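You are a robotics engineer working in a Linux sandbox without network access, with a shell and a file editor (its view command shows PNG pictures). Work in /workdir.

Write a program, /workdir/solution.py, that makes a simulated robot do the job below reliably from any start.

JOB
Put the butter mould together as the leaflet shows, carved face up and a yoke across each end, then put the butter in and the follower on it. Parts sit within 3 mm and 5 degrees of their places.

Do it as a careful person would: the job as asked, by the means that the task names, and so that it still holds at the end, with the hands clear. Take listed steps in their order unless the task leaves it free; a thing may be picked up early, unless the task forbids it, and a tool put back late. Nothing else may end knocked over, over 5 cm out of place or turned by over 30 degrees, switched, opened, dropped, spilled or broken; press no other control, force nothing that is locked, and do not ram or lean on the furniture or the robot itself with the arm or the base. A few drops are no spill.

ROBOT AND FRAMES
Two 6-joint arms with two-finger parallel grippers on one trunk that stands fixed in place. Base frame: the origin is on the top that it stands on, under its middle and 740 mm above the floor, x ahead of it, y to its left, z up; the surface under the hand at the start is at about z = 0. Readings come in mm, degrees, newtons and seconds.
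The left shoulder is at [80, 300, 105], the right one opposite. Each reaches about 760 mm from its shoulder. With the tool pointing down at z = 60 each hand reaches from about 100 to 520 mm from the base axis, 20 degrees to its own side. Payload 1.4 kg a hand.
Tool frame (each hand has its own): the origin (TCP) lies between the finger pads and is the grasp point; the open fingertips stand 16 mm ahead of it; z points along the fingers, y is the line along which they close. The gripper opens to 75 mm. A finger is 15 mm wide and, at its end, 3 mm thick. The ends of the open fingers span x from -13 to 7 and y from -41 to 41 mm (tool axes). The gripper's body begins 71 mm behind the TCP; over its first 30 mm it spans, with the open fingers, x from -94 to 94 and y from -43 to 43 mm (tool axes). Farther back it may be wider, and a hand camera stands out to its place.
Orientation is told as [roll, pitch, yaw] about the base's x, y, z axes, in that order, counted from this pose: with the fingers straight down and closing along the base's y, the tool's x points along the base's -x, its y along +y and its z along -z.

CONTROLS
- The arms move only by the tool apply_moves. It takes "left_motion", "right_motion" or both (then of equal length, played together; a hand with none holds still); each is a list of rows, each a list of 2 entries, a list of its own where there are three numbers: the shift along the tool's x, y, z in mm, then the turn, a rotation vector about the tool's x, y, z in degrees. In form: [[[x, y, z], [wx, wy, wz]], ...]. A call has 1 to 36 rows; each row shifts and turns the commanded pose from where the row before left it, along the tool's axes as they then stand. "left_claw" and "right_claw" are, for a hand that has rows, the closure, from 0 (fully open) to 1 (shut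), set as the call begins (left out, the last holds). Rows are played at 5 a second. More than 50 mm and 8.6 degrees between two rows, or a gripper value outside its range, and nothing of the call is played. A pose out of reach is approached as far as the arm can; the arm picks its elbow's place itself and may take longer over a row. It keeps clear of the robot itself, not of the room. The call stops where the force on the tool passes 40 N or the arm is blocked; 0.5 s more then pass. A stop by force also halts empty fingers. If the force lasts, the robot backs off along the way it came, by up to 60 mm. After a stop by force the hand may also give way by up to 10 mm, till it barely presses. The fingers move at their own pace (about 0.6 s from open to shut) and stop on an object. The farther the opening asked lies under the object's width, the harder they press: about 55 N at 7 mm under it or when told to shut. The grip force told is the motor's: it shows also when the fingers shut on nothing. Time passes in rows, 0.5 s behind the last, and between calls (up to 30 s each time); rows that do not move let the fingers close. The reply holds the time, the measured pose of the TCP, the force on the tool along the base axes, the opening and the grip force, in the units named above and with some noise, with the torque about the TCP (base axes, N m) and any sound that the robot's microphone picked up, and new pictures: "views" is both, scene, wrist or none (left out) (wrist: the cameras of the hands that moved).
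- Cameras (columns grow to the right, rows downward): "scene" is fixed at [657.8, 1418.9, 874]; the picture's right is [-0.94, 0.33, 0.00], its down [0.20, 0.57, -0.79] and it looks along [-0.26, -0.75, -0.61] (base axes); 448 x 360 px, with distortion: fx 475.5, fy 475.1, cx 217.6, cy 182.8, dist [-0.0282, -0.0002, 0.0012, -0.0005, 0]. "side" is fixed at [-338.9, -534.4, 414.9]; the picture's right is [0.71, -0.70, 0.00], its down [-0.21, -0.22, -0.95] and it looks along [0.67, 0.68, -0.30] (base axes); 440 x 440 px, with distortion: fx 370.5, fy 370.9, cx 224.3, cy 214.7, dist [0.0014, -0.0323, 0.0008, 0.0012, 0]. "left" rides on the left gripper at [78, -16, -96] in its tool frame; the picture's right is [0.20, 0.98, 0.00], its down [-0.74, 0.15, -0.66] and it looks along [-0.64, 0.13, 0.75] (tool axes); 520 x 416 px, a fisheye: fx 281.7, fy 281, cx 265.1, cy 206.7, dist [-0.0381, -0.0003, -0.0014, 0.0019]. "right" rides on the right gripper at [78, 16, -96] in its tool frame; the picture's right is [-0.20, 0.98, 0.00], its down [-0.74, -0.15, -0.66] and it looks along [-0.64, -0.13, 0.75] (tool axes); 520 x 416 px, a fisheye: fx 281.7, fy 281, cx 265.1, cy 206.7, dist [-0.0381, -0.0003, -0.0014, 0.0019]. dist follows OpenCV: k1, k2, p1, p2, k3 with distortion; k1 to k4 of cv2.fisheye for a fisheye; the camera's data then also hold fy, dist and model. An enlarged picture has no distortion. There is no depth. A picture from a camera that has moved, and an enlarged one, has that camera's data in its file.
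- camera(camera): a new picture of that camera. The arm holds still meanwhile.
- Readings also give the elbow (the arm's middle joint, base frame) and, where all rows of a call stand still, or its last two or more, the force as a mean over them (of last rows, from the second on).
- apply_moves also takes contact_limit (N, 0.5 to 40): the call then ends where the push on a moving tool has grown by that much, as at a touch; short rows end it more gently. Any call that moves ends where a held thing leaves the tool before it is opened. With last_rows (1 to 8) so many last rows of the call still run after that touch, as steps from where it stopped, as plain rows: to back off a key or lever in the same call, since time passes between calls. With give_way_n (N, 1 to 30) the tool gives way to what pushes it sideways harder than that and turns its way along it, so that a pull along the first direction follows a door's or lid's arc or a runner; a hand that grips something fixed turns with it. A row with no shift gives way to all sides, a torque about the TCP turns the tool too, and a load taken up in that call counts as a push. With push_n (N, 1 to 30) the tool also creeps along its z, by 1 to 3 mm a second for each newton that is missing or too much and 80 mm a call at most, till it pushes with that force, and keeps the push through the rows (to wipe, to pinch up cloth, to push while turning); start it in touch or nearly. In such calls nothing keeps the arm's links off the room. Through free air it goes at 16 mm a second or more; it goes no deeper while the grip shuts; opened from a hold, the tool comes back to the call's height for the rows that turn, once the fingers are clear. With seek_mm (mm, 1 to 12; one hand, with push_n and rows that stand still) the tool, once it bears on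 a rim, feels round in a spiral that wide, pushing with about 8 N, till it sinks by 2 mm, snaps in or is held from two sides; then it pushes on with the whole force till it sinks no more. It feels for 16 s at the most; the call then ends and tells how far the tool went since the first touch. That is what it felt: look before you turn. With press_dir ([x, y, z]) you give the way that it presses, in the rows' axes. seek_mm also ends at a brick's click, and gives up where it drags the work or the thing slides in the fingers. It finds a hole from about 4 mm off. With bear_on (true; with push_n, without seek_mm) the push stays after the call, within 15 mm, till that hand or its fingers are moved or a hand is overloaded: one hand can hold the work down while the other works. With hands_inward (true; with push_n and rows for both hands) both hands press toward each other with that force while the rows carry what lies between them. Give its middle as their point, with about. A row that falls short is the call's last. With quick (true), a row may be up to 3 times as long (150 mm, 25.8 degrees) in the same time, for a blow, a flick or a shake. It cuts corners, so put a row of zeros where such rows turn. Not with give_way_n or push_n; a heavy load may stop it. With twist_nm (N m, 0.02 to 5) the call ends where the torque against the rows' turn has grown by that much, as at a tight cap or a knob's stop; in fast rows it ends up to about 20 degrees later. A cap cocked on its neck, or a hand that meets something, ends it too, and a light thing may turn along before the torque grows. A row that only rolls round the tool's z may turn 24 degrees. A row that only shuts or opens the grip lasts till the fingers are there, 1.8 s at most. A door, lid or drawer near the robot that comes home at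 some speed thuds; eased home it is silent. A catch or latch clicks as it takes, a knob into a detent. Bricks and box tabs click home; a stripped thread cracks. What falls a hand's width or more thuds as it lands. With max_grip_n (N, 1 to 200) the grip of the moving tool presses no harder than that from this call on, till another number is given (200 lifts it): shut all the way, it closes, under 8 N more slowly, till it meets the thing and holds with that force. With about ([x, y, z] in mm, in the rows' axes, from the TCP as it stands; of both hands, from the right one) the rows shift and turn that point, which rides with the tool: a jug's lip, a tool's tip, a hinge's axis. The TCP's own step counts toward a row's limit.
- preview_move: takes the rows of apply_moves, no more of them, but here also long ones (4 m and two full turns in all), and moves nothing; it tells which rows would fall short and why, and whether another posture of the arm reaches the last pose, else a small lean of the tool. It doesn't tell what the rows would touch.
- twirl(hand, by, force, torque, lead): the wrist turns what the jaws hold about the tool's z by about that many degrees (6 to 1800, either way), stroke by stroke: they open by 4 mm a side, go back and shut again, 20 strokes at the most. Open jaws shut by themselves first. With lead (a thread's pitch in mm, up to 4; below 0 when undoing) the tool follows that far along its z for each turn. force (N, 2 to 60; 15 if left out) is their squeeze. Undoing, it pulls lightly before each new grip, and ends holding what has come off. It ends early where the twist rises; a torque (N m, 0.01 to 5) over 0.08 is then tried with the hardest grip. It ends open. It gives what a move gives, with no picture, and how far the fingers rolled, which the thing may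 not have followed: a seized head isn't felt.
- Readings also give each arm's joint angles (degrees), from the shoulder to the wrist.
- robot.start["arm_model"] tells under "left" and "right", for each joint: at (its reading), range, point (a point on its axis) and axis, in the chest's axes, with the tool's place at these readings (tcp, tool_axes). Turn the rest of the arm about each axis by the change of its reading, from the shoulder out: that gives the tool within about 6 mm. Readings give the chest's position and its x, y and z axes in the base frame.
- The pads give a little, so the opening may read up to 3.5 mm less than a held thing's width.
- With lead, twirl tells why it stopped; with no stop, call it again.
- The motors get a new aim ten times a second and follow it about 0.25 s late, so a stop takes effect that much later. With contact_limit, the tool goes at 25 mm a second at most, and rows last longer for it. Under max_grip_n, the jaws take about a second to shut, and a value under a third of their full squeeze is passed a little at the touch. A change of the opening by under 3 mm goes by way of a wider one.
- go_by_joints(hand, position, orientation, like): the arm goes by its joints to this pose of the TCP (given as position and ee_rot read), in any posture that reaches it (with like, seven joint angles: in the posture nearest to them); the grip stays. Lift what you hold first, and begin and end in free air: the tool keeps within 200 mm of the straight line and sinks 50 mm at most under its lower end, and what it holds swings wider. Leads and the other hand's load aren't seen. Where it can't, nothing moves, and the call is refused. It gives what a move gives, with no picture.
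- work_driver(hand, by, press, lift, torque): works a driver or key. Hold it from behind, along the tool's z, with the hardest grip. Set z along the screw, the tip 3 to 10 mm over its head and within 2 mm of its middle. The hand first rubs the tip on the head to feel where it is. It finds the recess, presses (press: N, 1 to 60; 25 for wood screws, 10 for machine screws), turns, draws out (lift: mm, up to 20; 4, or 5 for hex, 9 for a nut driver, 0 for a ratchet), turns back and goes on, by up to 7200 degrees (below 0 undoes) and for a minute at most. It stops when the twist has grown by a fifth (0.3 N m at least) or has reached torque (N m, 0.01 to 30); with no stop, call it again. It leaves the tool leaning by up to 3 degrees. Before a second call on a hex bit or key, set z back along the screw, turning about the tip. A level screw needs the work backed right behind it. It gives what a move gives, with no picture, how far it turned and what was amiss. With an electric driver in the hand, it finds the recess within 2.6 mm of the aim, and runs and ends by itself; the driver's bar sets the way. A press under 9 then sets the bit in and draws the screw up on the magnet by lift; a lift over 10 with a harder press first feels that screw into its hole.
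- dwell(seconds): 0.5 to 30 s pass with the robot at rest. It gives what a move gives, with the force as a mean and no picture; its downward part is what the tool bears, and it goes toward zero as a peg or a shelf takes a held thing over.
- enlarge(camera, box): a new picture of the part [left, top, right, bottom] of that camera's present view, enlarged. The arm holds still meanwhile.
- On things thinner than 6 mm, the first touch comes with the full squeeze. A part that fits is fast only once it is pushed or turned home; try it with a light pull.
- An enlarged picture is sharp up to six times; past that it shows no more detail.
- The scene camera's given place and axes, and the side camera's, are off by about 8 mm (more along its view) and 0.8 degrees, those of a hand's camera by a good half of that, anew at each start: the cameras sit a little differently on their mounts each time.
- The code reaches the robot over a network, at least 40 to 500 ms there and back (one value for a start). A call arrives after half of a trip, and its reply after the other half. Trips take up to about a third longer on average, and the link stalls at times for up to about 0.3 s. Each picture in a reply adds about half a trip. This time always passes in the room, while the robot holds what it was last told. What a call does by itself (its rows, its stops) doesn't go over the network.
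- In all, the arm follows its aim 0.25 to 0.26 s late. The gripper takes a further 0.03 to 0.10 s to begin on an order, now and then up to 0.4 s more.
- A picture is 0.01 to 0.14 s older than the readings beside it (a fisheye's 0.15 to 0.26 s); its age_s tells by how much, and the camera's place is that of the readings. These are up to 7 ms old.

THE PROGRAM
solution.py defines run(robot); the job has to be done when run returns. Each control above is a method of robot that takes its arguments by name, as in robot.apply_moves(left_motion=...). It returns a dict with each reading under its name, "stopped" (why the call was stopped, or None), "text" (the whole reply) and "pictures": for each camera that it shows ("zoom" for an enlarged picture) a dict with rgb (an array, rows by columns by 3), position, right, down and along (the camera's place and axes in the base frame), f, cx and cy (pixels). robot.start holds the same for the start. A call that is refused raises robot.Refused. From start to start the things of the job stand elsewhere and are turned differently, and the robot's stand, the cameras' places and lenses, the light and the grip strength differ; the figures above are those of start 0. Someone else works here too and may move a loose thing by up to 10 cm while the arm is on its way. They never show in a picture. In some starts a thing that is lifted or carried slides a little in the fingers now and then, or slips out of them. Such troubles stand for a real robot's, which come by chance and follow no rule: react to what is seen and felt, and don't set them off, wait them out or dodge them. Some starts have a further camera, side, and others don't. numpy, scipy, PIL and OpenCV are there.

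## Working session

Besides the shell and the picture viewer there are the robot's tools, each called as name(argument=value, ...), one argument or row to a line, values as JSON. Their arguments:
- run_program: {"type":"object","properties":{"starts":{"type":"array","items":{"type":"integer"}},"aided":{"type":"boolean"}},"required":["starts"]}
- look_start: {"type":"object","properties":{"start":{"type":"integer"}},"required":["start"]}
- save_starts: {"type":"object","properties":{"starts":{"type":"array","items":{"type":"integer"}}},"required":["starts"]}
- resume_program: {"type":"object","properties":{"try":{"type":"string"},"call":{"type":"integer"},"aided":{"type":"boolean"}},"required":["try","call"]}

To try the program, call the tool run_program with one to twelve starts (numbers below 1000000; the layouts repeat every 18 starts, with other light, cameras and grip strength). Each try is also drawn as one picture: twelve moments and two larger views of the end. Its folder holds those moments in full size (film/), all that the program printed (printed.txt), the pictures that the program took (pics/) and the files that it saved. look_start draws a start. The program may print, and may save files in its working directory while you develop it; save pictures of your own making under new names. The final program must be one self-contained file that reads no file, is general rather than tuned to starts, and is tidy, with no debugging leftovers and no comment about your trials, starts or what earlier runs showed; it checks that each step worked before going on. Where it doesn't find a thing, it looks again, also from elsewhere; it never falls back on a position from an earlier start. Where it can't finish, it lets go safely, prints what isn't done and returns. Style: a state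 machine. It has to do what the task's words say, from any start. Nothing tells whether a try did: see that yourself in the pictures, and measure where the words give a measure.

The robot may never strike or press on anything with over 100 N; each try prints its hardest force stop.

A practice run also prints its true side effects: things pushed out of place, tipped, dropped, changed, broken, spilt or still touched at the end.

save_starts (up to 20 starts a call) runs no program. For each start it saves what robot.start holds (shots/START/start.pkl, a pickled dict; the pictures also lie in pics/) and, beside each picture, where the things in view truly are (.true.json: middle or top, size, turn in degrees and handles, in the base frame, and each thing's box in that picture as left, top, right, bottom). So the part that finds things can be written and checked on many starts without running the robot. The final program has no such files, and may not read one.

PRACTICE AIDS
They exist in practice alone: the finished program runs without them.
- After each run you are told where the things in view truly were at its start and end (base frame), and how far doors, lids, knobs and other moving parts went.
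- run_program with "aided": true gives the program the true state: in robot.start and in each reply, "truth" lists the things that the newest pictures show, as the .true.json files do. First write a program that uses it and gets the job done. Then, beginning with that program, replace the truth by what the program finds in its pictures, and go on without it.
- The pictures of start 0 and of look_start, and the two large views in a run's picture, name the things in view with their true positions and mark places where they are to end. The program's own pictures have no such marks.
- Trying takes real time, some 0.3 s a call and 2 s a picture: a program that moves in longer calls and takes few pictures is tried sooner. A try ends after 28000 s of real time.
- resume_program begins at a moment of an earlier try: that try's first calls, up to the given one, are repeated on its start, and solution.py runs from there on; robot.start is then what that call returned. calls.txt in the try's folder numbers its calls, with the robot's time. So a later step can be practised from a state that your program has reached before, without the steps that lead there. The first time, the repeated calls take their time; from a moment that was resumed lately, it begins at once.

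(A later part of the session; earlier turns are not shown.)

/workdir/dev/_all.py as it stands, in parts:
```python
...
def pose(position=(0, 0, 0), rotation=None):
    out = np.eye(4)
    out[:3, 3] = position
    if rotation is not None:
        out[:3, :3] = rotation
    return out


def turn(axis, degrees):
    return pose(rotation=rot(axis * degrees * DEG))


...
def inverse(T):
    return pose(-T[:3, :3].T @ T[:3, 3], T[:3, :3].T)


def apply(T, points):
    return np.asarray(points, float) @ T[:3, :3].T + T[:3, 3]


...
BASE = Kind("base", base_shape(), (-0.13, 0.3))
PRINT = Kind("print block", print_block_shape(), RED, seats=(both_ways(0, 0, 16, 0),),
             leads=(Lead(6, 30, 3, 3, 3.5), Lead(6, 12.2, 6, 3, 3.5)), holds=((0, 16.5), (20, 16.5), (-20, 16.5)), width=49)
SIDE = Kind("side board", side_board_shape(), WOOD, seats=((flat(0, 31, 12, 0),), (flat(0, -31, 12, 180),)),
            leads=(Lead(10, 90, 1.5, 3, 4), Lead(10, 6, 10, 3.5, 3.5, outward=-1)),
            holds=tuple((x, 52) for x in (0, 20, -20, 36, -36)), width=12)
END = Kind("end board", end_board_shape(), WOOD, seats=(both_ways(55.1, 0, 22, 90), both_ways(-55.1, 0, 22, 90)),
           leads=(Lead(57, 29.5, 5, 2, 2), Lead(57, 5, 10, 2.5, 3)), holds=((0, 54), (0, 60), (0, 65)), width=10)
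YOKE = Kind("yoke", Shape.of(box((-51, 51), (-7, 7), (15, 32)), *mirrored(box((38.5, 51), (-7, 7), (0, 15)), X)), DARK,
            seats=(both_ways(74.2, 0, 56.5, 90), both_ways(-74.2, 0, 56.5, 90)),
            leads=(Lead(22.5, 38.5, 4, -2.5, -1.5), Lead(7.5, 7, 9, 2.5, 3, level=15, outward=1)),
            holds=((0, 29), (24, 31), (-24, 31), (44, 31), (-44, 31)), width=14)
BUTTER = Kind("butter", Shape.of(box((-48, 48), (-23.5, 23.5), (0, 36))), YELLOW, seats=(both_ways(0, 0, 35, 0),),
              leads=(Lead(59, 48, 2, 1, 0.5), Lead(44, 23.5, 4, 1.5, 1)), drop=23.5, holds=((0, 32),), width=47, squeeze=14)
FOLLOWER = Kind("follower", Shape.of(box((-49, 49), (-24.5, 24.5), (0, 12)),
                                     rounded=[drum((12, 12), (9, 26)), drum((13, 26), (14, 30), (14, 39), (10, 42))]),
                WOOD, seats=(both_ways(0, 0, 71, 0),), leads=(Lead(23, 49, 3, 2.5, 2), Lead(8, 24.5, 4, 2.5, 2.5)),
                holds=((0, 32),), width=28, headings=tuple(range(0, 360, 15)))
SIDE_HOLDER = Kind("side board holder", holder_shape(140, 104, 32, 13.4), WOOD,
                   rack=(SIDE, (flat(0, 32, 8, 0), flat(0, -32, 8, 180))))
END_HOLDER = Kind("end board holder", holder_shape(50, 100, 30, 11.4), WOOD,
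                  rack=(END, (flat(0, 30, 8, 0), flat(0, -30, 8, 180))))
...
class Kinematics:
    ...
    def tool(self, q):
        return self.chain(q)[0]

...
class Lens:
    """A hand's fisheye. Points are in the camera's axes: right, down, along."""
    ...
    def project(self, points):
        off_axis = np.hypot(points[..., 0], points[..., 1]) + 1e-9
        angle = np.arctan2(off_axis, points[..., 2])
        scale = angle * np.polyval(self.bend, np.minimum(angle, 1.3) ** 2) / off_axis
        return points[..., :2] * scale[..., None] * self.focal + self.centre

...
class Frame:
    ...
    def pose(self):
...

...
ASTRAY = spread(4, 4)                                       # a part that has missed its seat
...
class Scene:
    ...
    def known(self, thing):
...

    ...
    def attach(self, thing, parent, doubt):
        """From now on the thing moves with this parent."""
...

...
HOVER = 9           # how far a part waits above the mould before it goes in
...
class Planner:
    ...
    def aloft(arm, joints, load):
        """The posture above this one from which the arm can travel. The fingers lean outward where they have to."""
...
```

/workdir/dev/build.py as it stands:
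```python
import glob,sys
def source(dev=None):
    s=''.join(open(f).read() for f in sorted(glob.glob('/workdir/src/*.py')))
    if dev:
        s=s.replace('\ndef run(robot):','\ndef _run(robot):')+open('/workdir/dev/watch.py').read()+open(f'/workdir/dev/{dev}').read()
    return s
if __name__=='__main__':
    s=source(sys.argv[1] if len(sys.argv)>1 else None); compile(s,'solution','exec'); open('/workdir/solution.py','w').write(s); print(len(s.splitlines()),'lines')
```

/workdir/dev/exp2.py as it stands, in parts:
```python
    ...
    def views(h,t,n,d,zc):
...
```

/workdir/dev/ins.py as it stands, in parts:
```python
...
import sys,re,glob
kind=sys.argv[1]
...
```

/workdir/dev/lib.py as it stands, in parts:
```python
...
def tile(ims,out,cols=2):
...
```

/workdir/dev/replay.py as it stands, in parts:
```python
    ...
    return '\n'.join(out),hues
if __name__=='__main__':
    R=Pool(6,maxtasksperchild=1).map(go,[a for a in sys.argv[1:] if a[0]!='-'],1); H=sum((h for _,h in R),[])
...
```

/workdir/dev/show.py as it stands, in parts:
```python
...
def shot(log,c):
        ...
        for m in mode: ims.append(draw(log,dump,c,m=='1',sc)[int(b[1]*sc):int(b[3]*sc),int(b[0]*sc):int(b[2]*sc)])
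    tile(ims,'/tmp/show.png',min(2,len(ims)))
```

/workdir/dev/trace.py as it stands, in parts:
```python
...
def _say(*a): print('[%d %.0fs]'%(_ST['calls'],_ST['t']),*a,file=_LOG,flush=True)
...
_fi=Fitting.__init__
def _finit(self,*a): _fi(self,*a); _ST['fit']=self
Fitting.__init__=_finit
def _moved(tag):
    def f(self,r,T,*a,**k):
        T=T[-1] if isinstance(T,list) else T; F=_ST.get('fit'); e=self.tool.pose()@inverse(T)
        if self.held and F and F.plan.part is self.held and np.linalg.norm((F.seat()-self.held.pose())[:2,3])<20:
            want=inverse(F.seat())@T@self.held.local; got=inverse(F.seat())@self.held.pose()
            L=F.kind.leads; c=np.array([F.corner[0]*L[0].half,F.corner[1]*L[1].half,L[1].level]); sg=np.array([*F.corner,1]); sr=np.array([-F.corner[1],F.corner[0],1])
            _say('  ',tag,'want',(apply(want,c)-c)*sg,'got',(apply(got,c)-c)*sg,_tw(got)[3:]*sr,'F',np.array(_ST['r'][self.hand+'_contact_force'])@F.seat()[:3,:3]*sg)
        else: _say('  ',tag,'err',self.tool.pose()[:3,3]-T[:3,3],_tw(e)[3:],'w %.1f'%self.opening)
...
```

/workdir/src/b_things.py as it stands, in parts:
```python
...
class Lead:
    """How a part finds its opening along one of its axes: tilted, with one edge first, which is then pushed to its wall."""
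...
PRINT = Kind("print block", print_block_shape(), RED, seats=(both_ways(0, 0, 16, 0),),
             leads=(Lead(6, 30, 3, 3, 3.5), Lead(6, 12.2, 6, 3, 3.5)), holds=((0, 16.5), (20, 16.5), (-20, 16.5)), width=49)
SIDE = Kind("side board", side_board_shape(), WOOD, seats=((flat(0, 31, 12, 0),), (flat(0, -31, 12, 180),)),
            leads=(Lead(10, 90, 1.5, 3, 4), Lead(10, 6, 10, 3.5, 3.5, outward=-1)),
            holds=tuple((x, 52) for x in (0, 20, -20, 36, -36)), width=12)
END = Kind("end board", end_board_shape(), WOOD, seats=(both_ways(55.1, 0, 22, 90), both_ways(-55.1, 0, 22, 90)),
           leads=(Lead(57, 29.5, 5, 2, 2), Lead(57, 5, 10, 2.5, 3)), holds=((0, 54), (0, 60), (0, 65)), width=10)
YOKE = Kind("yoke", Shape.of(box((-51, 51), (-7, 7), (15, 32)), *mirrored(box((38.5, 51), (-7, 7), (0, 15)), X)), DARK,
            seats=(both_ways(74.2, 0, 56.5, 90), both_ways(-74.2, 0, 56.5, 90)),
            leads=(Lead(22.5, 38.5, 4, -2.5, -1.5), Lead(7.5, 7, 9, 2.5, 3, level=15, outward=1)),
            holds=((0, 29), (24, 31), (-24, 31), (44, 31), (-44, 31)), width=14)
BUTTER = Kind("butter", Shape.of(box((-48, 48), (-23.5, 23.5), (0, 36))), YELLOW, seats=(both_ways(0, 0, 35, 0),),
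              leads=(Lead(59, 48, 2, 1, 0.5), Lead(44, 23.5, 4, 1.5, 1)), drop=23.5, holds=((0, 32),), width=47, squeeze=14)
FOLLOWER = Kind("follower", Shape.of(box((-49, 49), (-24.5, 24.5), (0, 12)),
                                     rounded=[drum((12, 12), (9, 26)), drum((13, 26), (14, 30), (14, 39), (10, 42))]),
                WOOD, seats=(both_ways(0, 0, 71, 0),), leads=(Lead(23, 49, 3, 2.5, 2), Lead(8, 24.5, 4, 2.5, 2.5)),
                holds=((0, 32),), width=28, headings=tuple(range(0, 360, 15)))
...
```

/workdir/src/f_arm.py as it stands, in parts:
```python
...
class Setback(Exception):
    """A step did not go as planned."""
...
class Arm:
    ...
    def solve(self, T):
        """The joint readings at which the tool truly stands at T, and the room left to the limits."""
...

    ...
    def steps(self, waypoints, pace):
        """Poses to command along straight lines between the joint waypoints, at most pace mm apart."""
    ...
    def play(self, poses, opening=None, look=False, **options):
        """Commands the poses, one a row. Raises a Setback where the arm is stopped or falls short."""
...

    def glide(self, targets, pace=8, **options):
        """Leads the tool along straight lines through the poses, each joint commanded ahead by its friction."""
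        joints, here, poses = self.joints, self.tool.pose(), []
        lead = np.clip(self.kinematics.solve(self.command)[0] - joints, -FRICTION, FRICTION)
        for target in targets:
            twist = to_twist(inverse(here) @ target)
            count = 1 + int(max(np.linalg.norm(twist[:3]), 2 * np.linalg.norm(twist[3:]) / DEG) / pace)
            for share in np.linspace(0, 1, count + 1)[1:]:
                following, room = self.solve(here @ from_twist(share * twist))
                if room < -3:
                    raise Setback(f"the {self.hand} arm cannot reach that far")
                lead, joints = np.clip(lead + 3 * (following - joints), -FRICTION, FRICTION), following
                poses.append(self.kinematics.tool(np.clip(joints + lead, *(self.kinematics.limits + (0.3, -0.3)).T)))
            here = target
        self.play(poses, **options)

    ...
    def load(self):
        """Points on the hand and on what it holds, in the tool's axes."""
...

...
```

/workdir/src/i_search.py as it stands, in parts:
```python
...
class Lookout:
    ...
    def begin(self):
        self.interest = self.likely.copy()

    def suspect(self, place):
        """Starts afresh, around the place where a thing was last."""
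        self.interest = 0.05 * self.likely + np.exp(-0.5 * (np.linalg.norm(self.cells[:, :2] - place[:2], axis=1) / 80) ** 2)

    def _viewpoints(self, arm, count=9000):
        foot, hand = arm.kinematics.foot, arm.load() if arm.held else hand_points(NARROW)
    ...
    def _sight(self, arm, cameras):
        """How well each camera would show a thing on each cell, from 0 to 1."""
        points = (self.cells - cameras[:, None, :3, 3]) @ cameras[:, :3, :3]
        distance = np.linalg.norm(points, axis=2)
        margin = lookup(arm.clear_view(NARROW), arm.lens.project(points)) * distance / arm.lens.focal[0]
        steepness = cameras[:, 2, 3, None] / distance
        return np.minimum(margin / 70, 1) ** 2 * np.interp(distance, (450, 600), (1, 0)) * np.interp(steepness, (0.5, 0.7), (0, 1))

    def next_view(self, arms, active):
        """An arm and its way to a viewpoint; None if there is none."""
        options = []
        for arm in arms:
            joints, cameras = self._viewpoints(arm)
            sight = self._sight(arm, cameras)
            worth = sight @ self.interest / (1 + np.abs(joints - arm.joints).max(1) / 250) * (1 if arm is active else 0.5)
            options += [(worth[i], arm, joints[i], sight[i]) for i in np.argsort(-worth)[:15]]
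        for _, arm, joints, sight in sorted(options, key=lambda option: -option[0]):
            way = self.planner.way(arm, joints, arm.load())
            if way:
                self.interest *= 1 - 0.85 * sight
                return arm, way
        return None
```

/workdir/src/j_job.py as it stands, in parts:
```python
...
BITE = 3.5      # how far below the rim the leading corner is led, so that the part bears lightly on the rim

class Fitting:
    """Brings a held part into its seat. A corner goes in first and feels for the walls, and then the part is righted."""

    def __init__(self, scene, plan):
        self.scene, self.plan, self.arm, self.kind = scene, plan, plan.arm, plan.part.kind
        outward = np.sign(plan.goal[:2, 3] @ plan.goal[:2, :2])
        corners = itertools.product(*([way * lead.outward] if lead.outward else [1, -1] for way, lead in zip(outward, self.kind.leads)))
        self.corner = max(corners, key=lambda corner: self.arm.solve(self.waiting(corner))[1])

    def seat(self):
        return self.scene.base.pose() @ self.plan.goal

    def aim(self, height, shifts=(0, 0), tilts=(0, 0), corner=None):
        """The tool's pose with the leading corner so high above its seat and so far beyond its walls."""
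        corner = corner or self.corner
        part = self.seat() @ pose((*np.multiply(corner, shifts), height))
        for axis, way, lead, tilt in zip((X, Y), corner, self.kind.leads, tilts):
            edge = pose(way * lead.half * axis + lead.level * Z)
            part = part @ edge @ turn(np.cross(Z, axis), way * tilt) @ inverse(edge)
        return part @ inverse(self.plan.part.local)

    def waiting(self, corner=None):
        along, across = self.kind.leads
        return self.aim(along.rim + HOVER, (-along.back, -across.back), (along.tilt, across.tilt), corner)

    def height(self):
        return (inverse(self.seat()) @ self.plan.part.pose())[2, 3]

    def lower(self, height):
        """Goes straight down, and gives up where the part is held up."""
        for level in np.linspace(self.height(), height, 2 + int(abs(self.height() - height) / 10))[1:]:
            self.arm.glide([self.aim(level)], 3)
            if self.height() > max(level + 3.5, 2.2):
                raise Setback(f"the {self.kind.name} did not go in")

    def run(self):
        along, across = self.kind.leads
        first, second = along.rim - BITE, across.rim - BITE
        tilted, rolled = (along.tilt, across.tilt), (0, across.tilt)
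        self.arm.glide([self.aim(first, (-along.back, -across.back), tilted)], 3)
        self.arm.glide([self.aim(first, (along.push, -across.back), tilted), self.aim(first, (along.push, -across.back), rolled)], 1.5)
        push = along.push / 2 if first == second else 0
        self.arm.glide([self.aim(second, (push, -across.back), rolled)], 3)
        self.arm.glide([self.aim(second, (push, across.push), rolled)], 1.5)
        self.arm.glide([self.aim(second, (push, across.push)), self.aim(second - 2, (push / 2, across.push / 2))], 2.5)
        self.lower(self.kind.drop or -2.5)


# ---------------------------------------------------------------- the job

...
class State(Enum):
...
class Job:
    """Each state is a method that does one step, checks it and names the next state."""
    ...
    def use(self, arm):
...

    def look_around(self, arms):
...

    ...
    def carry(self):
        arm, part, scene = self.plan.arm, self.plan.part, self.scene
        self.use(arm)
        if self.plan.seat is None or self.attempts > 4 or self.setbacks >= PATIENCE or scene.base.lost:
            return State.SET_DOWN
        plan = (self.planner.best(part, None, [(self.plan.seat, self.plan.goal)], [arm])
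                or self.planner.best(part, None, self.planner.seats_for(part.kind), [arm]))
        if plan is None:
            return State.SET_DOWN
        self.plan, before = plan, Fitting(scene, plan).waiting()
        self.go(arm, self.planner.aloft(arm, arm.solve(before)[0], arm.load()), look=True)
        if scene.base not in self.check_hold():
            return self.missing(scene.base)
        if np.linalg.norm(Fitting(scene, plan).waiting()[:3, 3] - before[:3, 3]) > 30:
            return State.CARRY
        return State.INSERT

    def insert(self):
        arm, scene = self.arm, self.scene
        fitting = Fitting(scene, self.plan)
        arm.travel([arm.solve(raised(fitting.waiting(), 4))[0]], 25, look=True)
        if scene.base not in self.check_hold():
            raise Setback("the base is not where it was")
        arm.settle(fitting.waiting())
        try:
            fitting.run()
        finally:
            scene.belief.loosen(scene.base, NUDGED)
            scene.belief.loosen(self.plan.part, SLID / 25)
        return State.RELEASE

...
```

```bash
cd /workdir; python3 dev/ins.py side '011_start107' '011_start108' '011_start112' | cut -c1-230; python3 dev/ins.py yoke '011_start110' '011_start107' | cut -c1-230;  python3 dev/ins.py end '011_start110' '011_start113' '011_start112'| cut -c1-230
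```

```text
107 28 l 0 0 ok   -2.7,-3.6,7.1 F-2,1,6 | 2.0,-4.0,8.4 F2,-1,3 | 1.7,-3.6,8.2 F-1,2,10 | 2.1,0.2,7.8 F0,-3,0 | 1.4,1.3,3.8 F-1,0,-1 | 1.7,0.4,-0.8 F1,0,8 yaw 0.1
107 46 l 0 0 FAIL 1.0,-3.1,8.2 F-2,1,4 | 1.8,-3.4,7.6 F1,1,2 | 1.7,-3.4,7.5 F2,2,6 | 1.4,-2.7,8.0 F-3,-2,3 | 0.6,-2.3,8.7 F-0,2,7 | 0.5,-2.0,8.4 F2,0,16 yaw -0.3
107 56 l 0 0 FAIL -0.2,-1.9,7.2 F-2,1,4 | 0.4,-3.2,6.7 F2,2,3 | -0.0,-2.6,7.1 F2,2,4 | -0.1,-0.3,7.1 F-2,-1,2 | 0.4,-0.5,7.9 F-0,2,12 | 0.2,-0.1,7.4 F1,1,17 yaw -0.2
107 66 l 0 0 FAIL -0.8,-2.7,6.8 F-2,1,4 | 1.0,-3.0,6.9 F-0,2,2 | 0.3,-2.6,6.9 F1,1,3 | 0.3,-1.7,7.1 F-3,-1,3 | 0.3,-0.7,7.8 F1,2,10 | -0.4,0.0,7.5 F1,1,18 yaw -0.3
107 76 l 0 0 FAIL -1.8,-2.8,7.2 F-3,1,5 | 0.9,-3.5,6.6 F2,2,2 | -0.1,-3.4,7.3 F1,1,2 | 0.0,0.1,7.3 F-1,-2,3 | 0.4,-0.4,7.8 F3,2,8 | -0.2,0.2,7.4 F1,2,17 yaw -0.2
107 86 l 0 0 FAIL -1.3,-2.3,7.0 F-2,0,2 | 1.2,-2.6,7.2 F-0,1,2 | 1.4,-2.7,7.2 F-1,0,3 | 0.5,-1.7,7.4 F-4,-1,1 | -0.1,-0.9,8.0 F-0,1,9 | -0.8,-0.4,7.5 F2,2,15 yaw -0.3
107 106 l 0 14 FAIL -1.6,-2.0,7.5 F-1,0,3 | 0.4,-2.7,7.6 F-1,2,2 | 0.7,-3.0,7.2 F2,2,4 | 0.5,0.1,7.0 F-1,-2,-1 | 0.0,-0.1,8.0 F-1,0,11 | 0.2,0.0,7.4 F1,2,17 yaw -0.6
107 116 l 0 14 FAIL -1.8,-2.6,6.6 F-1,1,4 | 0.9,-3.9,7.2 F1,2,0 | 1.3,-3.8,6.8 F0,2,6 | 0.6,0.3,7.1 F-2,-1,-0 | -0.9,-0.5,7.7 F3,3,8 | -0.9,-0.2,7.0 F3,3,17 yaw -0.6
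107 126 l 0 14 FAIL -2.1,-2.8,5.8 F-3,0,4 | -0.8,-2.7,6.1 F2,2,1 | -1.2,-2.8,6.5 F4,3,4 | -0.8,0.8,6.8 F0,-1,3 | -2.1,-0.1,7.1 F2,0,8 | -1.9,0.0,6.6 F0,1,20 yaw -0.3
107 136 l 0 14 ok   -2.3,-2.5,6.1 F-0,2,6 | 0.7,-4.0,6.5 F1,2,2 | 0.0,-3.5,6.8 F3,2,2 | 0.4,0.0,7.4 F-2,-2,1 | -0.3,0.7,5.0 F-0,1,0 | 0.4,1.3,-2.6 F2,1,7 yaw -0.1
108 39 l 0 21 ok   -0.7,-4.3,6.5 F-2,2,5 | 0.5,-4.0,6.8 F2,-1,-0 | -0.7,-3.1,7.6 F2,1,6 | 1.4,-0.1,7.7 F-0,-3,-2 | 0.4,0.9,3.7 F-1,1,-0 | -0.6,0.1,-1.7 F4,-0,8 yaw 0.1
108 57 l 0 35 FAIL 0.2,-0.5,6.3 F1,2,6 | 0.8,-0.7,6.8 F1,2,-0 | 0.7,-0.8,7.1 F1,2,-0 | 0.2,-0.3,8.1 F-1,-1,-0 | -0.9,-2.1,8.7 F4,2,6 | -1.4,-1.5,8.0 F5,1,14 yaw -0.3
108 67 l 0 35 ok   -2.4,-3.3,6.7 F0,2,5 | -0.5,-6.9,8.4 F1,1,-1 | -1.0,-6.5,8.4 F-0,-0,1 | -0.4,-0.9,7.3 F1,-1,0 | -0.5,-0.6,4.7 F2,2,-1 | -3.6,-0.2,-2.1 F3,0,6 yaw 0.4
112 39 l 0 7 ok   -1.5,-1.2,7.1 F-1,0,2 | 1.1,-0.5,5.3 F-1,2,9 | 0.3,-0.9,5.7 F2,2,5 | 0.7,1.0,5.9 F-0,-2,2 | 0.5,1.2,5.5 F1,1,-1 | 0.8,2.3,-1.7 F1,0,9 yaw 0.1
112 57 l 0 14 ok   -3.3,-3.2,7.4 F-1,2,6 | -0.5,-3.1,6.2 F3,1,10 | -0.3,-3.1,6.8 F3,1,15 | 0.7,-1.4,7.3 F0,-2,1 | -0.4,0.9,4.8 F-0,0,-0 | -0.7,0.6,-0.4 F4,1,6 yaw -0.4
110 158 l 0 0 FAIL 5.1,-2.2,17.2 F-0,-0,1 | -1.8,-3.1,19.1 F1,1,-1 | 1.1,-3.2,5.4 F-0,1,4 | -0.8,-1.0,5.1 F-1,-2,2 | 0.4,-1.7,5.6 F-1,2,13 | 1.6,-1.1,4.0 F-2,2,24 yaw -0.2
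110 168 l 0 0 FAIL 2.7,-1.8,18.5 F-0,0,1 | -2.0,-2.8,18.7 F1,1,-1 | 1.8,-1.8,5.5 F-1,0,4 | -0.5,1.4,5.1 F-2,-2,0 | 0.2,-0.5,5.2 F-0,2,14 | 1.6,0.3,3.4 F-2,3,24 yaw -0.3
110 178 l 0 0 FAIL 2.9,-2.7,19.7 F-0,0,2 | -1.7,-2.8,19.2 F2,1,-1 | 1.6,-2.6,4.8 F-2,1,7 | 0.3,1.2,4.7 F-1,-1,0 | 0.3,-0.5,5.3 F-0,-0,15 | 1.6,0.2,3.8 F-3,2,23 yaw -0.4
110 188 l 0 0 FAIL 3.7,-2.1,18.0 F0,0,-1 | -1.6,-3.3,18.7 F1,1,-0 | 1.9,-2.2,4.9 F-1,1,8 | -0.4,-1.2,4.5 F-1,1,3 | 1.1,-1.3,5.7 F-0,2,11 | 2.5,-0.8,4.1 F-3,2,23 yaw 0.
110 198 l 0 0 FAIL 3.0,-2.0,19.0 F-2,-1,-0 | -2.4,-3.1,19.9 F2,0,-1 | 1.2,-2.8,5.6 F-1,0,4 | -0.9,-0.6,4.6 F-1,-1,3 | 0.2,-0.8,5.4 F0,2,12 | 1.7,-0.3,4.2 F-3,3,23 yaw -0.2
110 218 l 0 0 FAIL 4.2,-2.6,18.5 F0,1,0 | -1.5,-2.7,19.3 F1,-0,-1 | 2.9,-3.2,5.5 F-2,2,11 | 0.4,-1.6,5.5 F-1,-3,6 | 1.9,-2.1,6.4 F-3,1,16 | 2.9,-1.4,4.8 F-3,4,24 yaw -0.2
110 228 l 0 0 ok   3.6,-1.2,17.5 F-1,-2,1 | -1.6,-2.5,19.5 F0,1,-0 | 2.1,-2.0,5.0 F0,4,6 | -0.5,1.3,4.4 F-2,-2,-0 | 0.5,1.1,1.1 F1,2,-2 | 0.6,1.0,-0.7 F-1,-0,6 yaw -0.3
110 247 r 0 14 ok   5.3,-3.3,19.8 F1,-0,-0 | -2.4,-2.0,19.0 F2,1,-0 | 0.8,-1.9,3.2 F-1,-0,1 | 0.0,1.1,2.4 F-2,-2,-0 | 0.7,0.6,0.6 F0,-0,1 | 0.2,0.1,-2.0 F0,-0,8 yaw 0.
107 200 l 0 7 ok   4.0,-1.7,18.5 F-2,2,0 | -2.8,-1.5,19.5 F2,-3,-0 | 1.3,-2.1,4.6 F-2,3,9 | 0.2,0.2,4.6 F1,-3,-0 | -0.1,0.2,1.5 F-1,2,0 | -0.5,0.1,-0.9 F-2,2,3 yaw -0.3
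107 221 r 0 28 FAIL 5.2,-2.2,17.7 F1,1,-0 | -4.0,-4.3,21.2 F2,2,-0 | 0.6,-3.4,4.9 F-2,-1,2 | -2.4,0.7,4.9 F-1,-0,0 | -1.6,-2.1,5.4 F3,3,2 | -2.6,-0.6,4.1 F-0,-1,9 yaw -0.
107 231 r 0 28 ok   4.4,-0.8,16.6 F-2,-2,0 | -2.9,-3.5,19.1 F2,2,-1 | 0.5,-3.3,4.2 F-1,-0,3 | -1.8,1.2,3.4 F-2,-4,-0 | -0.7,-0.4,2.1 F-0,-0,1 | 0.4,-0.1,-3.3 F-0,1,5 yaw -0.1
110 101 r 0 14 ok   -2.2,-1.0,54.0 F-1,-1,0 | -1.1,-0.9,54.7 F1,1,-2 | -0.4,-1.1,52.9 F1,1,-1 | -0.5,-0.2,54.3 F-2,-2,1 | -0.2,-0.5,52.4 F0,0,1 | 0.2,0.9,1.6 F2,0,12 yaw -0.1
110 125 l 0 21 FAIL -1.5,-0.5,53.1 F-0,-1,1 | 0.5,-1.6,53.8 F1,1,-1 | -0.0,-2.0,53.8 F1,0,0 | 0.0,1.4,53.7 F-1,-2,-0 | -0.3,-1.2,53.8 F-0,1,8 | -5.1,-0.5,50.9 F2,2,23 yaw 0.1
110 135 l 0 21 ok   -1.1,-1.6,53.7 F-1,-1,1 | 0.1,-3.4,53.8 F0,-0,-0 | 0.5,-2.6,54.0 F-0,-0,2 | 1.2,2.9,54.0 F-1,-2,-0 | 0.2,-0.8,53.3 F0,0,6 | -1.3,0.2,-2.1 F-1,2,3 yaw 0.1
113 88 r 0 7 ok   -0.8,-2.5,53.7 F0,1,6 | -0.0,-2.4,53.9 F1,1,2 | 0.6,-3.3,54.1 F1,2,2 | 2.3,0.9,53.7 F-1,-0,1 | 1.5,1.0,50.2 F-0,-0,-0 | 1.6,1.5,-1.5 F-1,1,12 yaw -0.
113 121 r 0 0 FAIL -0.8,-1.8,54.7 F-0,1,5 | 0.7,-2.4,54.4 F1,0,3 | 0.9,-2.4,54.4 F0,1,3 | 1.0,-1.0,54.6 F0,-0,4 | 0.7,-1.3,54.6 F-2,1,17 | 1.9,-0.1,50.8 F-0,2,25 yaw 0.2
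113 131 r 0 0 FAIL -1.5,-2.6,54.3 F-1,-0,4 | -0.5,-2.1,54.5 F2,1,-0 | 0.2,-3.6,54.7 F0,1,2 | 0.4,-1.3,54.1 F-1,-0,10 | -0.1,-1.7,54.3 F-0,0,15 | 1.6,-1.0,51.4 F-0,1,26 yaw 0.6
113 141 r 0 0 ok   -1.2,-0.6,53.1 F-1,0,1 | 0.4,-0.2,53.6 F1,0,-1 | 1.3,-1.8,53.3 F-0,2,1 | 0.3,1.6,53.8 F1,-1,0 | 1.4,1.2,50.8 F1,0,-0 | 2.4,0.8,0.0 F0,1,12 yaw -0.1
112 80 l 0 7 ok   -0.8,-2.2,53.8 F-1,1,2 | -0.1,-3.2,54.2 F-0,1,-1 | 0.7,-3.1,53.8 F-1,1,3 | 0.2,0.7,54.7 F-2,0,0 | -0.7,0.3,50.7 F-0,0,1 | -0.3,0.1,-1.4 F0,-0,10 yaw -0.1
112 109 l 0 7 ok   -2.1,-2.0,52.9 F-1,0,0 | -1.2,-1.4,53.7 F1,1,-2 | -0.1,-2.2,52.9 F0,0,-0 | -0.9,1.1,53.7 F1,-1,-0 | -0.5,1.2,51.1 F-0,-0,0 | -0.3,0.5,-1.2 F-1,1,9 yaw -0.3
```

```bash
cd /workdir; python3 - <<'E'
import re
def sub(f,a,b,n=1):
    s=open(f).read(); assert s.count(a)>=1,(f,a); open(f,'w').write(s.replace(a,b)) 
f='src/j_job.py'
s=open(f).read()
i=s.index('class Fitting:'); j=s.index('# ---------------------------------------------------------------- the job')
s=s[:i]+'''class Fitting:
    """Brings a held part into its seat. A corner goes in first and feels for the walls, and then the part is righted."""

    def __init__(self, scene, plan, attempt=0):
        self.scene, self.plan, self.arm, self.leads = scene, plan, plan.arm, plan.part.kind.leads
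        outward = np.sign(plan.goal[:2, 3] @ plan.goal[:2, :2])
        corners = itertools.product(*([way * lead.outward] if lead.outward else [1, -1] for way, lead in zip(outward, self.leads)))
        rated = sorted(((self.arm.solve(self.waiting(corner))[1], corner) for corner in corners), reverse=True)
        self.corner = rated[attempt % max(sum(room > 2 for room, _ in rated), 1)][1]
        self.trim, self.target = np.zeros(3), None

    def seat(self):
        return self.scene.base.pose() @ self.plan.goal

    def aim(self, height, shifts=(0, 0), tilts=(0, 0), corner=None):
        """The tool's pose with the leading corner so high above its seat and so far beyond its walls."""
        corner = corner or self.corner
        part = self.seat() @ pose((*np.multiply(corner, shifts), height))
        for axis, way, lead, tilt in zip((X, Y), corner, self.leads, tilts):
            edge = pose(way * lead.half * axis + lead.level * Z)
            part = part @ edge @ turn(np.cross(Z, axis), way * tilt) @ inverse(edge)
        return part @ inverse(self.plan.part.local)

    def waiting(self, corner=None):
        along, across = self.leads
        return self.aim(along.rim + HOVER, (-along.back, -across.back), (along.tilt, across.tilt), corner)

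    def height(self):
        return (inverse(self.seat()) @ self.plan.part.pose())[2, 3]

    def lead(self, wanted, pace, rounds=1):
        """Moves on from the last target. Where the soft joints leave the part behind, the target is set farther."""
        middle = apply(self.plan.part.local, self.leads[1].level * Z)
        for _ in range(rounds):
            start, self.target = self.target, pose(self.trim) @ wanted
            self.arm.glide([self.target], pace, start)
            behind = (apply(wanted, middle) - apply(self.arm.tool.pose(), middle)) * (1, 1, 0)
            if np.linalg.norm(behind) < 0.9:
                return
            self.trim = np.clip(self.trim + 0.8 * behind, -6, 6)

    def lower(self, height):
        """Goes straight down, and gives up where the part is held up."""
        for level in np.linspace(self.height(), height, 2 + int(abs(self.height() - height) / 10))[1:]:
            self.trim /= 2
            self.lead(self.aim(level), 3)
            if self.height() > max(level + 3.5, 2.2):
                raise Setback(f"the {self.plan.part.kind.name} did not go in")

    def run(self):
        (along, across), drop = self.leads, self.plan.part.kind.drop
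        first, second = along.rim - BITE, across.rim - BITE
        tilted, rolled = (along.tilt, across.tilt), (0, across.tilt)
        push = along.push / 2 if first == second else 0
        self.lead(self.aim(first, (-along.back, -across.back), tilted), 3)
        self.lead(self.aim(first, (along.push, -across.back), tilted), 1.5, 3)
        self.lead(self.aim(first, (along.push, -across.back), rolled), 1.5)
        self.lead(self.aim(second, (push, -across.back), rolled), 3)
        self.lead(self.aim(second, (push, across.push), rolled), 1.5, 4)
        self.lead(self.aim(second, (push, across.push)), 2.5, 3)
        self.lead(self.aim(second - 2, (push, across.push / 2)), 2.5)
        self.lower(drop or -2.5)
        if drop:
            self.lead(self.aim(drop), 1.5, 4)


'''+s[j:]
s=s.replace("Fitting(scene, plan).waiting()","Fitting(scene, plan, self.attempts).waiting()").replace("Fitting(scene, self.plan)","Fitting(scene, self.plan, self.attempts)")
open(f,'w').write(s)
sub('src/f_arm.py','''    def glide(self, targets, pace=8, **options):
        """Leads the tool along straight lines through the poses, each joint commanded ahead by its friction."""
        joints, here, poses = self.joints, self.tool.pose(), []
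''','''    def glide(self, targets, pace=8, start=None, **options):
        """Leads the tool along straight lines through the poses, each joint commanded ahead by its friction."""
        here = self.tool.pose() if start is None else start
        joints, poses = self.solve(here)[0], []
''')
f='src/b_things.py'
sub(f,'Lead(6, 30, 3, 3, 3.5), Lead(6, 12.2, 6, 3, 3.5)','Lead(6, 30, 3, 3, 2), Lead(6, 12.2, 6, 3, 2)')
sub(f,'Lead(10, 90, 1.5, 3, 4), Lead(10, 6, 10, 3.5, 3.5, outward=-1)','Lead(10, 90, 1.5, 3, 2), Lead(10, 6, 10, 3.5, 2.5, outward=-1)')
sub(f,'Lead(57, 29.5, 5, 2, 2), Lead(57, 5, 10, 2.5, 3)','Lead(57, 29.5, 5, 2, 1), Lead(57, 5, 10, 2.5, 2)')
sub(f,'Lead(22.5, 38.5, 4, -2.5, -1.5), Lead(7.5, 7, 9, 2.5, 3, level=15','Lead(22.5, 38.5, 4, -2.5, -1), Lead(7.5, 7, 9, 2.5, 2, level=15')
sub(f,'Lead(59, 48, 2, 1, 0.5), Lead(44, 23.5, 4, 1.5, 1)','Lead(59, 48, 2, 1, 0.5), Lead(44, 23.5, 4, 1.5, 0.5)')
sub(f,'Lead(23, 49, 3, 2.5, 2), Lead(8, 24.5, 4, 2.5, 2.5)','Lead(23, 49, 3, 2.5, 1.2), Lead(8, 24.5, 4, 2.5, 1.5)')
f='src/i_search.py'
sub(f,'''        self.interest = self.likely.copy()
''','''        self.interest, self.fading, self.eyes = self.likely.copy(), 0.85, []
''')
sub(f,'''axis=1) / 80) ** 2)
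''','''axis=1) / 80) ** 2)
        self.fading, self.eyes = 0.5, []
''')
sub(f,'''np.interp(distance, (450, 600), (1, 0))''','''np.interp(distance, (250, 450, 600), (1, 0.75, 0))''')
sub(f,'''            options += [(worth[i], arm, joints[i], sight[i]) for i in np.argsort(-worth)[:15]]
        for _, arm, joints, sight in sorted''','''            for eye in self.eyes:
                worth *= np.clip(np.linalg.norm(cameras[:, :2, 3] - eye, axis=1) / 150, 0.2, 1)
            options += [(worth[i], arm, joints[i], sight[i], cameras[i, :2, 3]) for i in np.argsort(-worth)[:15]]
        for _, arm, joints, sight, eye in sorted''')
sub(f,'''                self.interest *= 1 - 0.85 * sight
''','''                self.interest *= 1 - self.fading * sight
                self.eyes.append(eye)
''')
sub('dev/trace.py',"L=F.kind.leads;","L=F.leads;")
sub('dev/trace.py',"def _finit(self,*a): _fi(self,*a); _ST['fit']=self","def _finit(self,*a): _fi(self,*a); _ST['fit']=self")
t=open('dev/trace.py').read()
open('dev/drops.py','w').write(t+'''
# ---- lets parts go on purpose and keeps pictures of where they lie
import pickle as _pk, copy as _cp
_SETS=[]; _carry=Job.carry; _seen=set(); _R=None
def _dropping(self):
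    global _R
    arm,part,scene=self.plan.arm,self.plan.part,self.scene
    if _R is None:
        _R=np.random.default_rng(int(self.robot.start['pictures']['left']['rgb'].sum())); _ST['skip']=_R.choice([0,1,3,5])
    if part in _seen or self.plan.seat is None or len(_seen)<_ST['skip']:
        _seen.add(part); return _carry(self)
    _seen.add(part); self.use(arm)
    way=self.planner.way(arm,self.planner.aloft(arm,arm.solve(Fitting(scene,self.plan).waiting())[0],arm.load()),arm.load())
    poses=arm.steps([arm.kinematics.solve(arm.command)[0],*way],40); k=min(len(poses)-1,int(_R.integers(2,6) if _R.random()<.45 else _R.integers(3,len(poses)+3)))
    arm.play(poses[:k]); place=part.pose()[:3,3]; arm.play(poses[k:k+1],opening=min(75,part.kind.width+12))
    arm.held=None; scene.attach(part,None,ASTRAY); scene.things.remove(part); self.lookout.suspect(place); views=[]
    _say('DROP',part.kind.name,place)
    for i in range(4):
        self.look_around(scene.arms); a=self.arm
        views.append(dict(hand=a.hand,call=_ST['calls'],camera=a.camera.pose(),opening=a.opening,mount=a.camera.local,rgb=a.shot['rgb'],truth=_ST['r'].get('truth'),
                          solids=[(t.kind.name,t.pose()) for t in scene.things if scene.known(t)]))
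    _SETS.append(dict(kind=part.kind.name,place=place,views=views)); _pk.dump((self.robot.start,_SETS),open('drops.pkl','wb'))
    return State.CHOOSE
Job.carry=_dropping
''')
E
timeout 300 python3 dev/mock2.py 0 5 | tail; python3 dev/build.py drops.py
```

```text
real 6 s cpu 6 s calls 246 pics 4
0 sim time 433 pics 47
  gap -2.0 13 [('base', array([ 7., 24., 16.]))]
  gap -1.6 23 [('base', array([ 7., 24., 16.]))]
  gap -1.7 24 [('base', array([ -0.3, -24. ,  16. ]))]
  gap -2.3 24 [('base', array([ -6., -24.,  16.]))]
  gap -2.3 25 [('base', array([ -6., -24.,  16.]))]
The mould is together, with the butter and the follower in it.
real 5 s cpu 5 s calls 234 pics 4
5 sim time 421 pics 48
1712 lines
```

run_program(
  starts=[200,201,202,203,204,205],
  aided=true,
)

```text
start 200: the program ran to its end; ended at 402 s after 198 calls; force stops 0; side effects: none; picture: runs/012_start200/film.png
truly, at the start (base frame, mm): mould base middle [318.0, 41.0, 11.0], turned 107.0 degrees; carved print block middle [178.0, 243.0, 10.0], turned -14.0 degrees; side board middle [439.0, 311.0, 42.0], turned -65.0 degrees; end board middle [232.0, -195.0, 44.0], turned -102.0 degrees; dark yoke middle [354.0, -155.0, 16.0], turned 6.0 degrees; side board middle [381.0, 284.0, 42.0], turned 115.0 degrees; end board middle [244.0, -136.0, 44.0], turned -102.0 degrees; dark yoke middle [451.0, 133.0, 16.0], turned 178.0 degrees; block of cold butter middle [452.0, -158.0, 18.0], turned 10.0 degrees; follower with a knob middle [396.0, 496.0, 21.0], turned 11.0 degrees; side board holder middle [410.0, 297.0, 11.0], turned -65.0 degrees; marble slab middle [315.0, -295.0, 5.0], turned -90.0 degrees; end board holder middle [238.0, -166.0, 11.0], turned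 -102.0 degrees; leaflet middle [658.0, 10.0, 133.0], turned -87.0 degrees; chives jar middle [733.0, -485.0, 55.0], turned -102.0 degrees
truly, at the end (base frame, mm): mould base middle [319.0, 42.0, 11.0], turned 107.0 degrees; carved print block middle [319.0, 41.0, 25.0], turned -73.0 degrees; side board middle [349.0, 51.0, 45.0], turned -73.0 degrees; end board middle [335.0, -11.0, 58.0], turned -73.0 degrees; dark yoke middle [378.0, -150.0, 7.0], turned -173.0 degrees; side board middle [289.0, 33.0, 45.0], turned 107.0 degrees; end board middle [302.0, 95.0, 58.0], turned -73.0 degrees; dark yoke middle [401.0, 126.0, 16.0], turned -158.0 degrees; block of cold butter middle [452.0, -155.0, 18.0], turned 10.0 degrees; follower with a knob middle [428.0, 426.0, 21.0], turned -1.0 degrees; marble slab middle [315.0, -295.0, 5.0], turned -90.0 degrees; side board holder middle [410.0, 297.0, 11.0], turned -65.0 degrees
the end board does not sit in its place
The mould is together, with the butter and the follower in it.
real 537 s cpu 44 s calls 199 pics 57

start 201: the program ran to its end; ended at 379 s after 118 calls; force stops 0; side effects: none; picture: runs/012_start201/film.png
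truly, at the start (base frame, mm): mould base middle [181.0, 517.0, 11.0], turned 71.0 degrees; carved print block middle [418.0, 327.0, 10.0], turned -31.0 degrees; side board middle [412.0, 567.0, 42.0], turned -70.0 degrees; end board middle [378.0, 181.0, 44.0], turned -72.0 degrees; dark yoke middle [180.0, 221.0, 16.0], turned 165.0 degrees; side board middle [352.0, 545.0, 42.0], turned 110.0 degrees; end board middle [359.0, 238.0, 44.0], turned -72.0 degrees; dark yoke middle [403.0, 400.0, 16.0], turned 93.0 degrees; block of cold butter middle [393.0, -49.0, 23.0], turned 91.0 degrees; follower with a knob middle [450.0, 753.0, 21.0], turned -42.0 degrees; side board holder middle [382.0, 556.0, 11.0], turned -70.0 degrees; marble slab middle [414.0, 34.0, 5.0], turned -86.0 degrees; dairy salt jar middle [745.0, -285.0, 55.0], turned -82.0 degrees; chives jar middle [733.0, -185.0, 55.0], turned -102.0 degrees; end board holder middle [369.0, 209.0, 11.0], turned -72.0 degrees
truly, at the end (base frame, mm): mould base middle [180.0, 517.0, 11.0], turned 71.0 degrees; carved print block middle [180.0, 517.0, 25.0], turned 71.0 degrees; side board middle [99.0, 549.0, 22.0], turned 93.0 degrees; end board middle [394.0, 186.0, 27.0], turned 176.0 degrees; dark yoke middle [224.0, 252.0, 7.0], turned -19.0 degrees; side board middle [324.0, 535.0, 28.0], turned 110.0 degrees; end board middle [354.0, 316.0, 36.0], turned -79.0 degrees; dark yoke middle [199.0, 590.0, 38.0], turned -110.0 degrees; block of cold butter middle [397.0, -55.0, 23.0], turned 90.0 degrees; follower with a knob middle [180.0, 523.0, 55.0], turned -105.0 degrees; side board holder middle [382.0, 556.0, 11.0], turned -70.0 degrees
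The mould is together, with the butter and the follower in it.
real 502 s cpu 76 s calls 119 pics 61

start 202: the program ran to its end; ended at 403 s after 141 calls; force stops 0; side effects: none; picture: runs/012_start202/film.png
truly, at the start (base frame, mm): mould base middle [250.0, 319.0, 11.0], turned 119.0 degrees; carved print block middle [279.0, 751.0, 10.0], turned -35.0 degrees; side board middle [439.0, 551.0, 42.0], turned -104.0 degrees; end board middle [281.0, 40.0, 44.0], turned -75.0 degrees; dark yoke middle [379.0, 23.0, 16.0], turned 45.0 degrees; side board middle [377.0, 567.0, 42.0], turned 76.0 degrees; end board middle [266.0, 98.0, 44.0], turned -75.0 degrees; dark yoke middle [453.0, 212.0, 16.0], turned -82.0 degrees; block of cold butter middle [198.0, -92.0, 28.0], turned -124.0 degrees; follower with a knob middle [30.0, 452.0, 21.0], turned -137.0 degrees; leaflet middle [630.0, 263.0, 133.0], turned -87.0 degrees; end board holder middle [273.0, 69.0, 11.0], turned -75.0 degrees; side board holder middle [408.0, 559.0, 11.0], turned -104.0 degrees; chives jar middle [683.0, -235.0, 55.0], turned -102.0 degrees; dairy salt jar middle [695.0, -335.0, 55.0], turned -82.0 degrees; marble slab middle [179.0, -52.0, 5.0], turned -94.0 degrees
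truly, at the end (base frame, mm): mould base middle [251.0, 320.0, 11.0], turned 119.0 degrees; carved print block middle [251.0, 321.0, 25.0], turned 119.0 degrees; side board middle [503.0, 549.0, 6.0], turned -105.0 degrees; end board middle [305.0, 170.0, 5.0], turned -81.0 degrees; dark yoke middle [331.0, 119.0, 13.0], turned -27.0 degrees; side board middle [339.0, 379.0, 24.0], turned -4.0 degrees; end board middle [440.0, 436.0, 5.0], turned -32.0 degrees; dark yoke middle [422.0, 218.0, 16.0], turned -79.0 degrees; block of cold butter middle [233.0, 309.0, 52.0], turned -50.0 degrees; follower with a knob middle [30.0, 459.0, 21.0], turned -137.0 degrees; side board holder middle [409.0, 559.0, 11.0], turned -103.0 degrees
The mould is together, with the butter and the follower in it.
real 519 s cpu 56 s calls 142 pics 73

start 203: the program ran to its end; ended at 594 s after 151 calls; force stops 0; side effects: none; picture: runs/012_start203/film.png
truly, at the start (base frame, mm): mould base middle [339.0, -177.0, 11.0], turned -92.0 degrees; carved print block middle [221.0, 171.0, 10.0], turned 37.0 degrees; side board middle [406.0, 107.0, 42.0], turned -85.0 degrees; end board middle [163.0, -275.0, 44.0], turned -123.0 degrees; dark yoke middle [521.0, -405.0, 16.0], turned -50.0 degrees; side board middle [343.0, 101.0, 42.0], turned 95.0 degrees; end board middle [195.0, -225.0, 44.0], turned -123.0 degrees; dark yoke middle [470.0, -105.0, 16.0], turned -24.0 degrees; block of cold butter middle [146.0, -493.0, 28.0], turned 105.0 degrees; follower with a knob middle [158.0, -28.0, 21.0], turned 145.0 degrees; side board holder middle [375.0, 104.0, 11.0], turned -85.0 degrees; end board holder middle [179.0, -250.0, 11.0], turned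 -123.0 degrees; marble slab middle [196.0, -524.0, 5.0], turned -116.0 degrees; leaflet middle [672.0, -37.0, 133.0], turned -96.0 degrees
truly, at the end (base frame, mm): mould base middle [338.0, -177.0, 11.0], turned -92.0 degrees; carved print block middle [338.0, -178.0, 25.0], turned 88.0 degrees; side board middle [412.0, 107.0, 42.0], turned -85.0 degrees; end board middle [163.0, -275.0, 44.0], turned -123.0 degrees; dark yoke middle [521.0, -405.0, 16.0], turned -50.0 degrees; side board middle [389.0, 112.0, 52.0], turned 95.0 degrees; end board middle [195.0, -225.0, 44.0], turned -123.0 degrees; dark yoke middle [470.0, -105.0, 16.0], turned -24.0 degrees; block of cold butter middle [146.0, -493.0, 28.0], turned 105.0 degrees; follower with a knob middle [158.0, -28.0, 21.0], turned 145.0 degrees; marble slab middle [196.0, -524.0, 5.0], turned -116.0 degrees; end board holder middle [179.0, -250.0, 11.0], turned -123.0 degrees
choose: the side board has not been found
choose: the side board has not been found
choose: the side board has not been found
Not in place: side board, end board, end board, follower, butter, yoke, yoke
real 701 s cpu 102 s calls 152 pics 107

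start 204: the program ran to its end; ended at 479 s after 241 calls; force stops 0; side effects: none; picture: runs/012_start204/film.png
truly, at the start (base frame, mm): mould base middle [263.0, 137.0, 11.0], turned 75.0 degrees; carved print block middle [300.0, 341.0, 10.0], turned -122.0 degrees; side board middle [492.0, 395.0, 42.0], turned -102.0 degrees; end board middle [275.0, -93.0, 44.0], turned -99.0 degrees; dark yoke middle [426.0, -67.0, 16.0], turned 90.0 degrees; side board middle [430.0, 408.0, 42.0], turned 78.0 degrees; end board middle [285.0, -33.0, 44.0], turned -99.0 degrees; dark yoke middle [463.0, 151.0, 16.0], turned -159.0 degrees; block of cold butter middle [158.0, -91.0, 18.0], turned -169.0 degrees; follower with a knob middle [133.0, 478.0, 21.0], turned -80.0 degrees; side board holder middle [461.0, 401.0, 11.0], turned -102.0 degrees; marble slab middle [315.0, -195.0, 5.0], turned -90.0 degrees; end board holder middle [280.0, -63.0, 11.0], turned -99.0 degrees; leaflet middle [650.0, 106.0, 133.0], turned -91.0 degrees; chives jar middle [733.0, -385.0, 55.0], turned -102.0 degrees; dairy salt jar middle [745.0, -485.0, 55.0], turned -82.0 degrees
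truly, at the end (base frame, mm): mould base middle [262.0, 135.0, 11.0], turned 74.0 degrees; carved print block middle [262.0, 135.0, 25.0], turned 74.0 degrees; side board middle [232.0, 144.0, 45.0], turned 74.0 degrees; end board middle [246.0, 82.0, 58.0], turned -105.0 degrees; dark yoke middle [107.0, -22.0, 7.0], turned -45.0 degrees; side board middle [291.0, 127.0, 45.0], turned -106.0 degrees; end board middle [276.0, 188.0, 58.0], turned -106.0 degrees; dark yoke middle [273.0, 273.0, 7.0], turned 73.0 degrees; block of cold butter middle [138.0, -69.0, 24.0], turned 52.0 degrees; follower with a knob middle [144.0, 478.0, 21.0], turned -85.0 degrees; side board holder middle [462.0, 401.0, 11.0], turned -102.0 degrees
insert: the side board did not go in
insert: the side board did not go in
insert: the side board did not go in
the side board does not sit in its place
The mould is together, with the butter and the follower in it.
real 657 s cpu 44 s calls 242 pics 63

start 205: the program ran to its end; ended at 528 s after 138 calls; force stops 0; side effects: none; picture: runs/012_start205/film.png
truly, at the start (base frame, mm): mould base middle [303.0, 178.0, 11.0], turned 164.0 degrees; carved print block middle [266.0, 432.0, 10.0], turned 140.0 degrees; side board middle [482.0, 452.0, 42.0], turned -69.0 degrees; end board middle [378.0, -73.0, 44.0], turned -70.0 degrees; dark yoke middle [462.0, -8.0, 16.0], turned 22.0 degrees; side board middle [422.0, 428.0, 42.0], turned 111.0 degrees; end board middle [357.0, -16.0, 44.0], turned -70.0 degrees; dark yoke middle [459.0, 147.0, 16.0], turned 5.0 degrees; block of cold butter middle [268.0, -186.0, 27.0], turned -66.0 degrees; follower with a knob middle [83.0, 431.0, 21.0], turned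 -180.0 degrees; side board holder middle [452.0, 440.0, 11.0], turned -69.0 degrees; marble slab middle [214.0, -232.0, 5.0], turned -89.0 degrees; end board holder middle [367.0, -44.0, 11.0], turned -70.0 degrees; leaflet middle [668.0, 106.0, 133.0], turned -100.0 degrees; chives jar middle [733.0, -385.0, 55.0], turned -102.0 degrees; dairy salt jar middle [745.0, -485.0, 55.0], turned -82.0 degrees
truly, at the end (base frame, mm): mould base middle [300.0, 174.0, 11.0], turned 164.0 degrees; carved print block middle [300.0, 174.0, 25.0], turned 164.0 degrees; side board middle [488.0, 454.0, 42.0], turned -69.0 degrees; end board middle [378.0, -73.0, 44.0], turned -70.0 degrees; dark yoke middle [462.0, -8.0, 16.0], turned 22.0 degrees; side board middle [446.0, 416.0, 28.0], turned 111.0 degrees; end board middle [357.0, -16.0, 44.0], turned -70.0 degrees; dark yoke middle [459.0, 147.0, 16.0], turned 5.0 degrees; block of cold butter middle [268.0, -186.0, 27.0], turned -66.0 degrees; follower with a knob middle [83.0, 431.0, 21.0], turned -180.0 degrees; side board holder middle [453.0, 441.0, 11.0], turned -69.0 degrees; marble slab middle [214.0, -232.0, 5.0], turned -89.0 degrees
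carry: the left arm was stopped: stopped in row 3 (left hand): the held thing left the tool; the commanded pose is now the measured one
choose: the side board has not been found
choose: the side board has not been found
choose: the side board has not been found
Not in place: side board, end board, end board, follower, butter, yoke, yoke
real 615 s cpu 85 s calls 139 pics 95
```

```bash
cd /workdir/dev; cat > dropshow.py <<'E'
"""dropshow.py view index...: the pictures of dropped parts"""
from lib import *
KINDS={k.name:k for k in (BASE,PRINT,SIDE,END,YOKE,BUTTER,FOLLOWER,SIDE_HOLDER,END_HOLDER)}
def sets():
    out=[]
    for f in sorted(glob.glob('/workdir/runs/*/drops.pkl')):
        st,S=pickle.load(open(f,'rb'))
        for s in S: s['start']=st; s['run']=f.split('/')[-2]; out.append(s)
    return out
def crop(rgb,px,r,size):
    im=cv2.getRectSubPix(np.clip(rgb*1.3,0,255).astype(np.uint8),(2*r,2*r),tuple(map(float,px))); return cv2.resize(im,(size,size),interpolation=cv2.INTER_AREA)
if __name__=='__main__':
    S=sets(); ims=[]
    for i,s in enumerate(S):
        v=s['views'][0]; L=Lens(s['start']['pictures'][v['hand']])
        im=crop(v['rgb'],L.project(apply(inverse(v['camera']),s['place']*(1,1,0))),140,250); cv2.putText(im,f"{i} {s['kind']}",(3,14),0,.5,(255,255,0),1); ims.append(im)
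    tile(ims,'/tmp/show.png',6); print(len(S)); print([t for t in S[0]['views'][0]['truth'] if 'yoke' in t['name']][:1])
E
timeout 100 python3 dropshow.py | cut -c1-900; cd ..;  for k in print side end; do python3 dev/ins.py $k '012*' | cut -c1-30 | awk '{print $6}' | tr '\n' ' '; echo; done
```

```text
26
[{'name': 'dark yoke', 'centre': [354.0, -155.0, 16.0], 'size': [14.0, 102.0, 32.0], 'yaw': 6.0, 'tilt': 0, 'foot_top_z': [0.0, 32.0]}]
ok ok ok ok ok ok 
ok ok FAIL FAIL FAIL ok ok 
ok ok ok ok 
```

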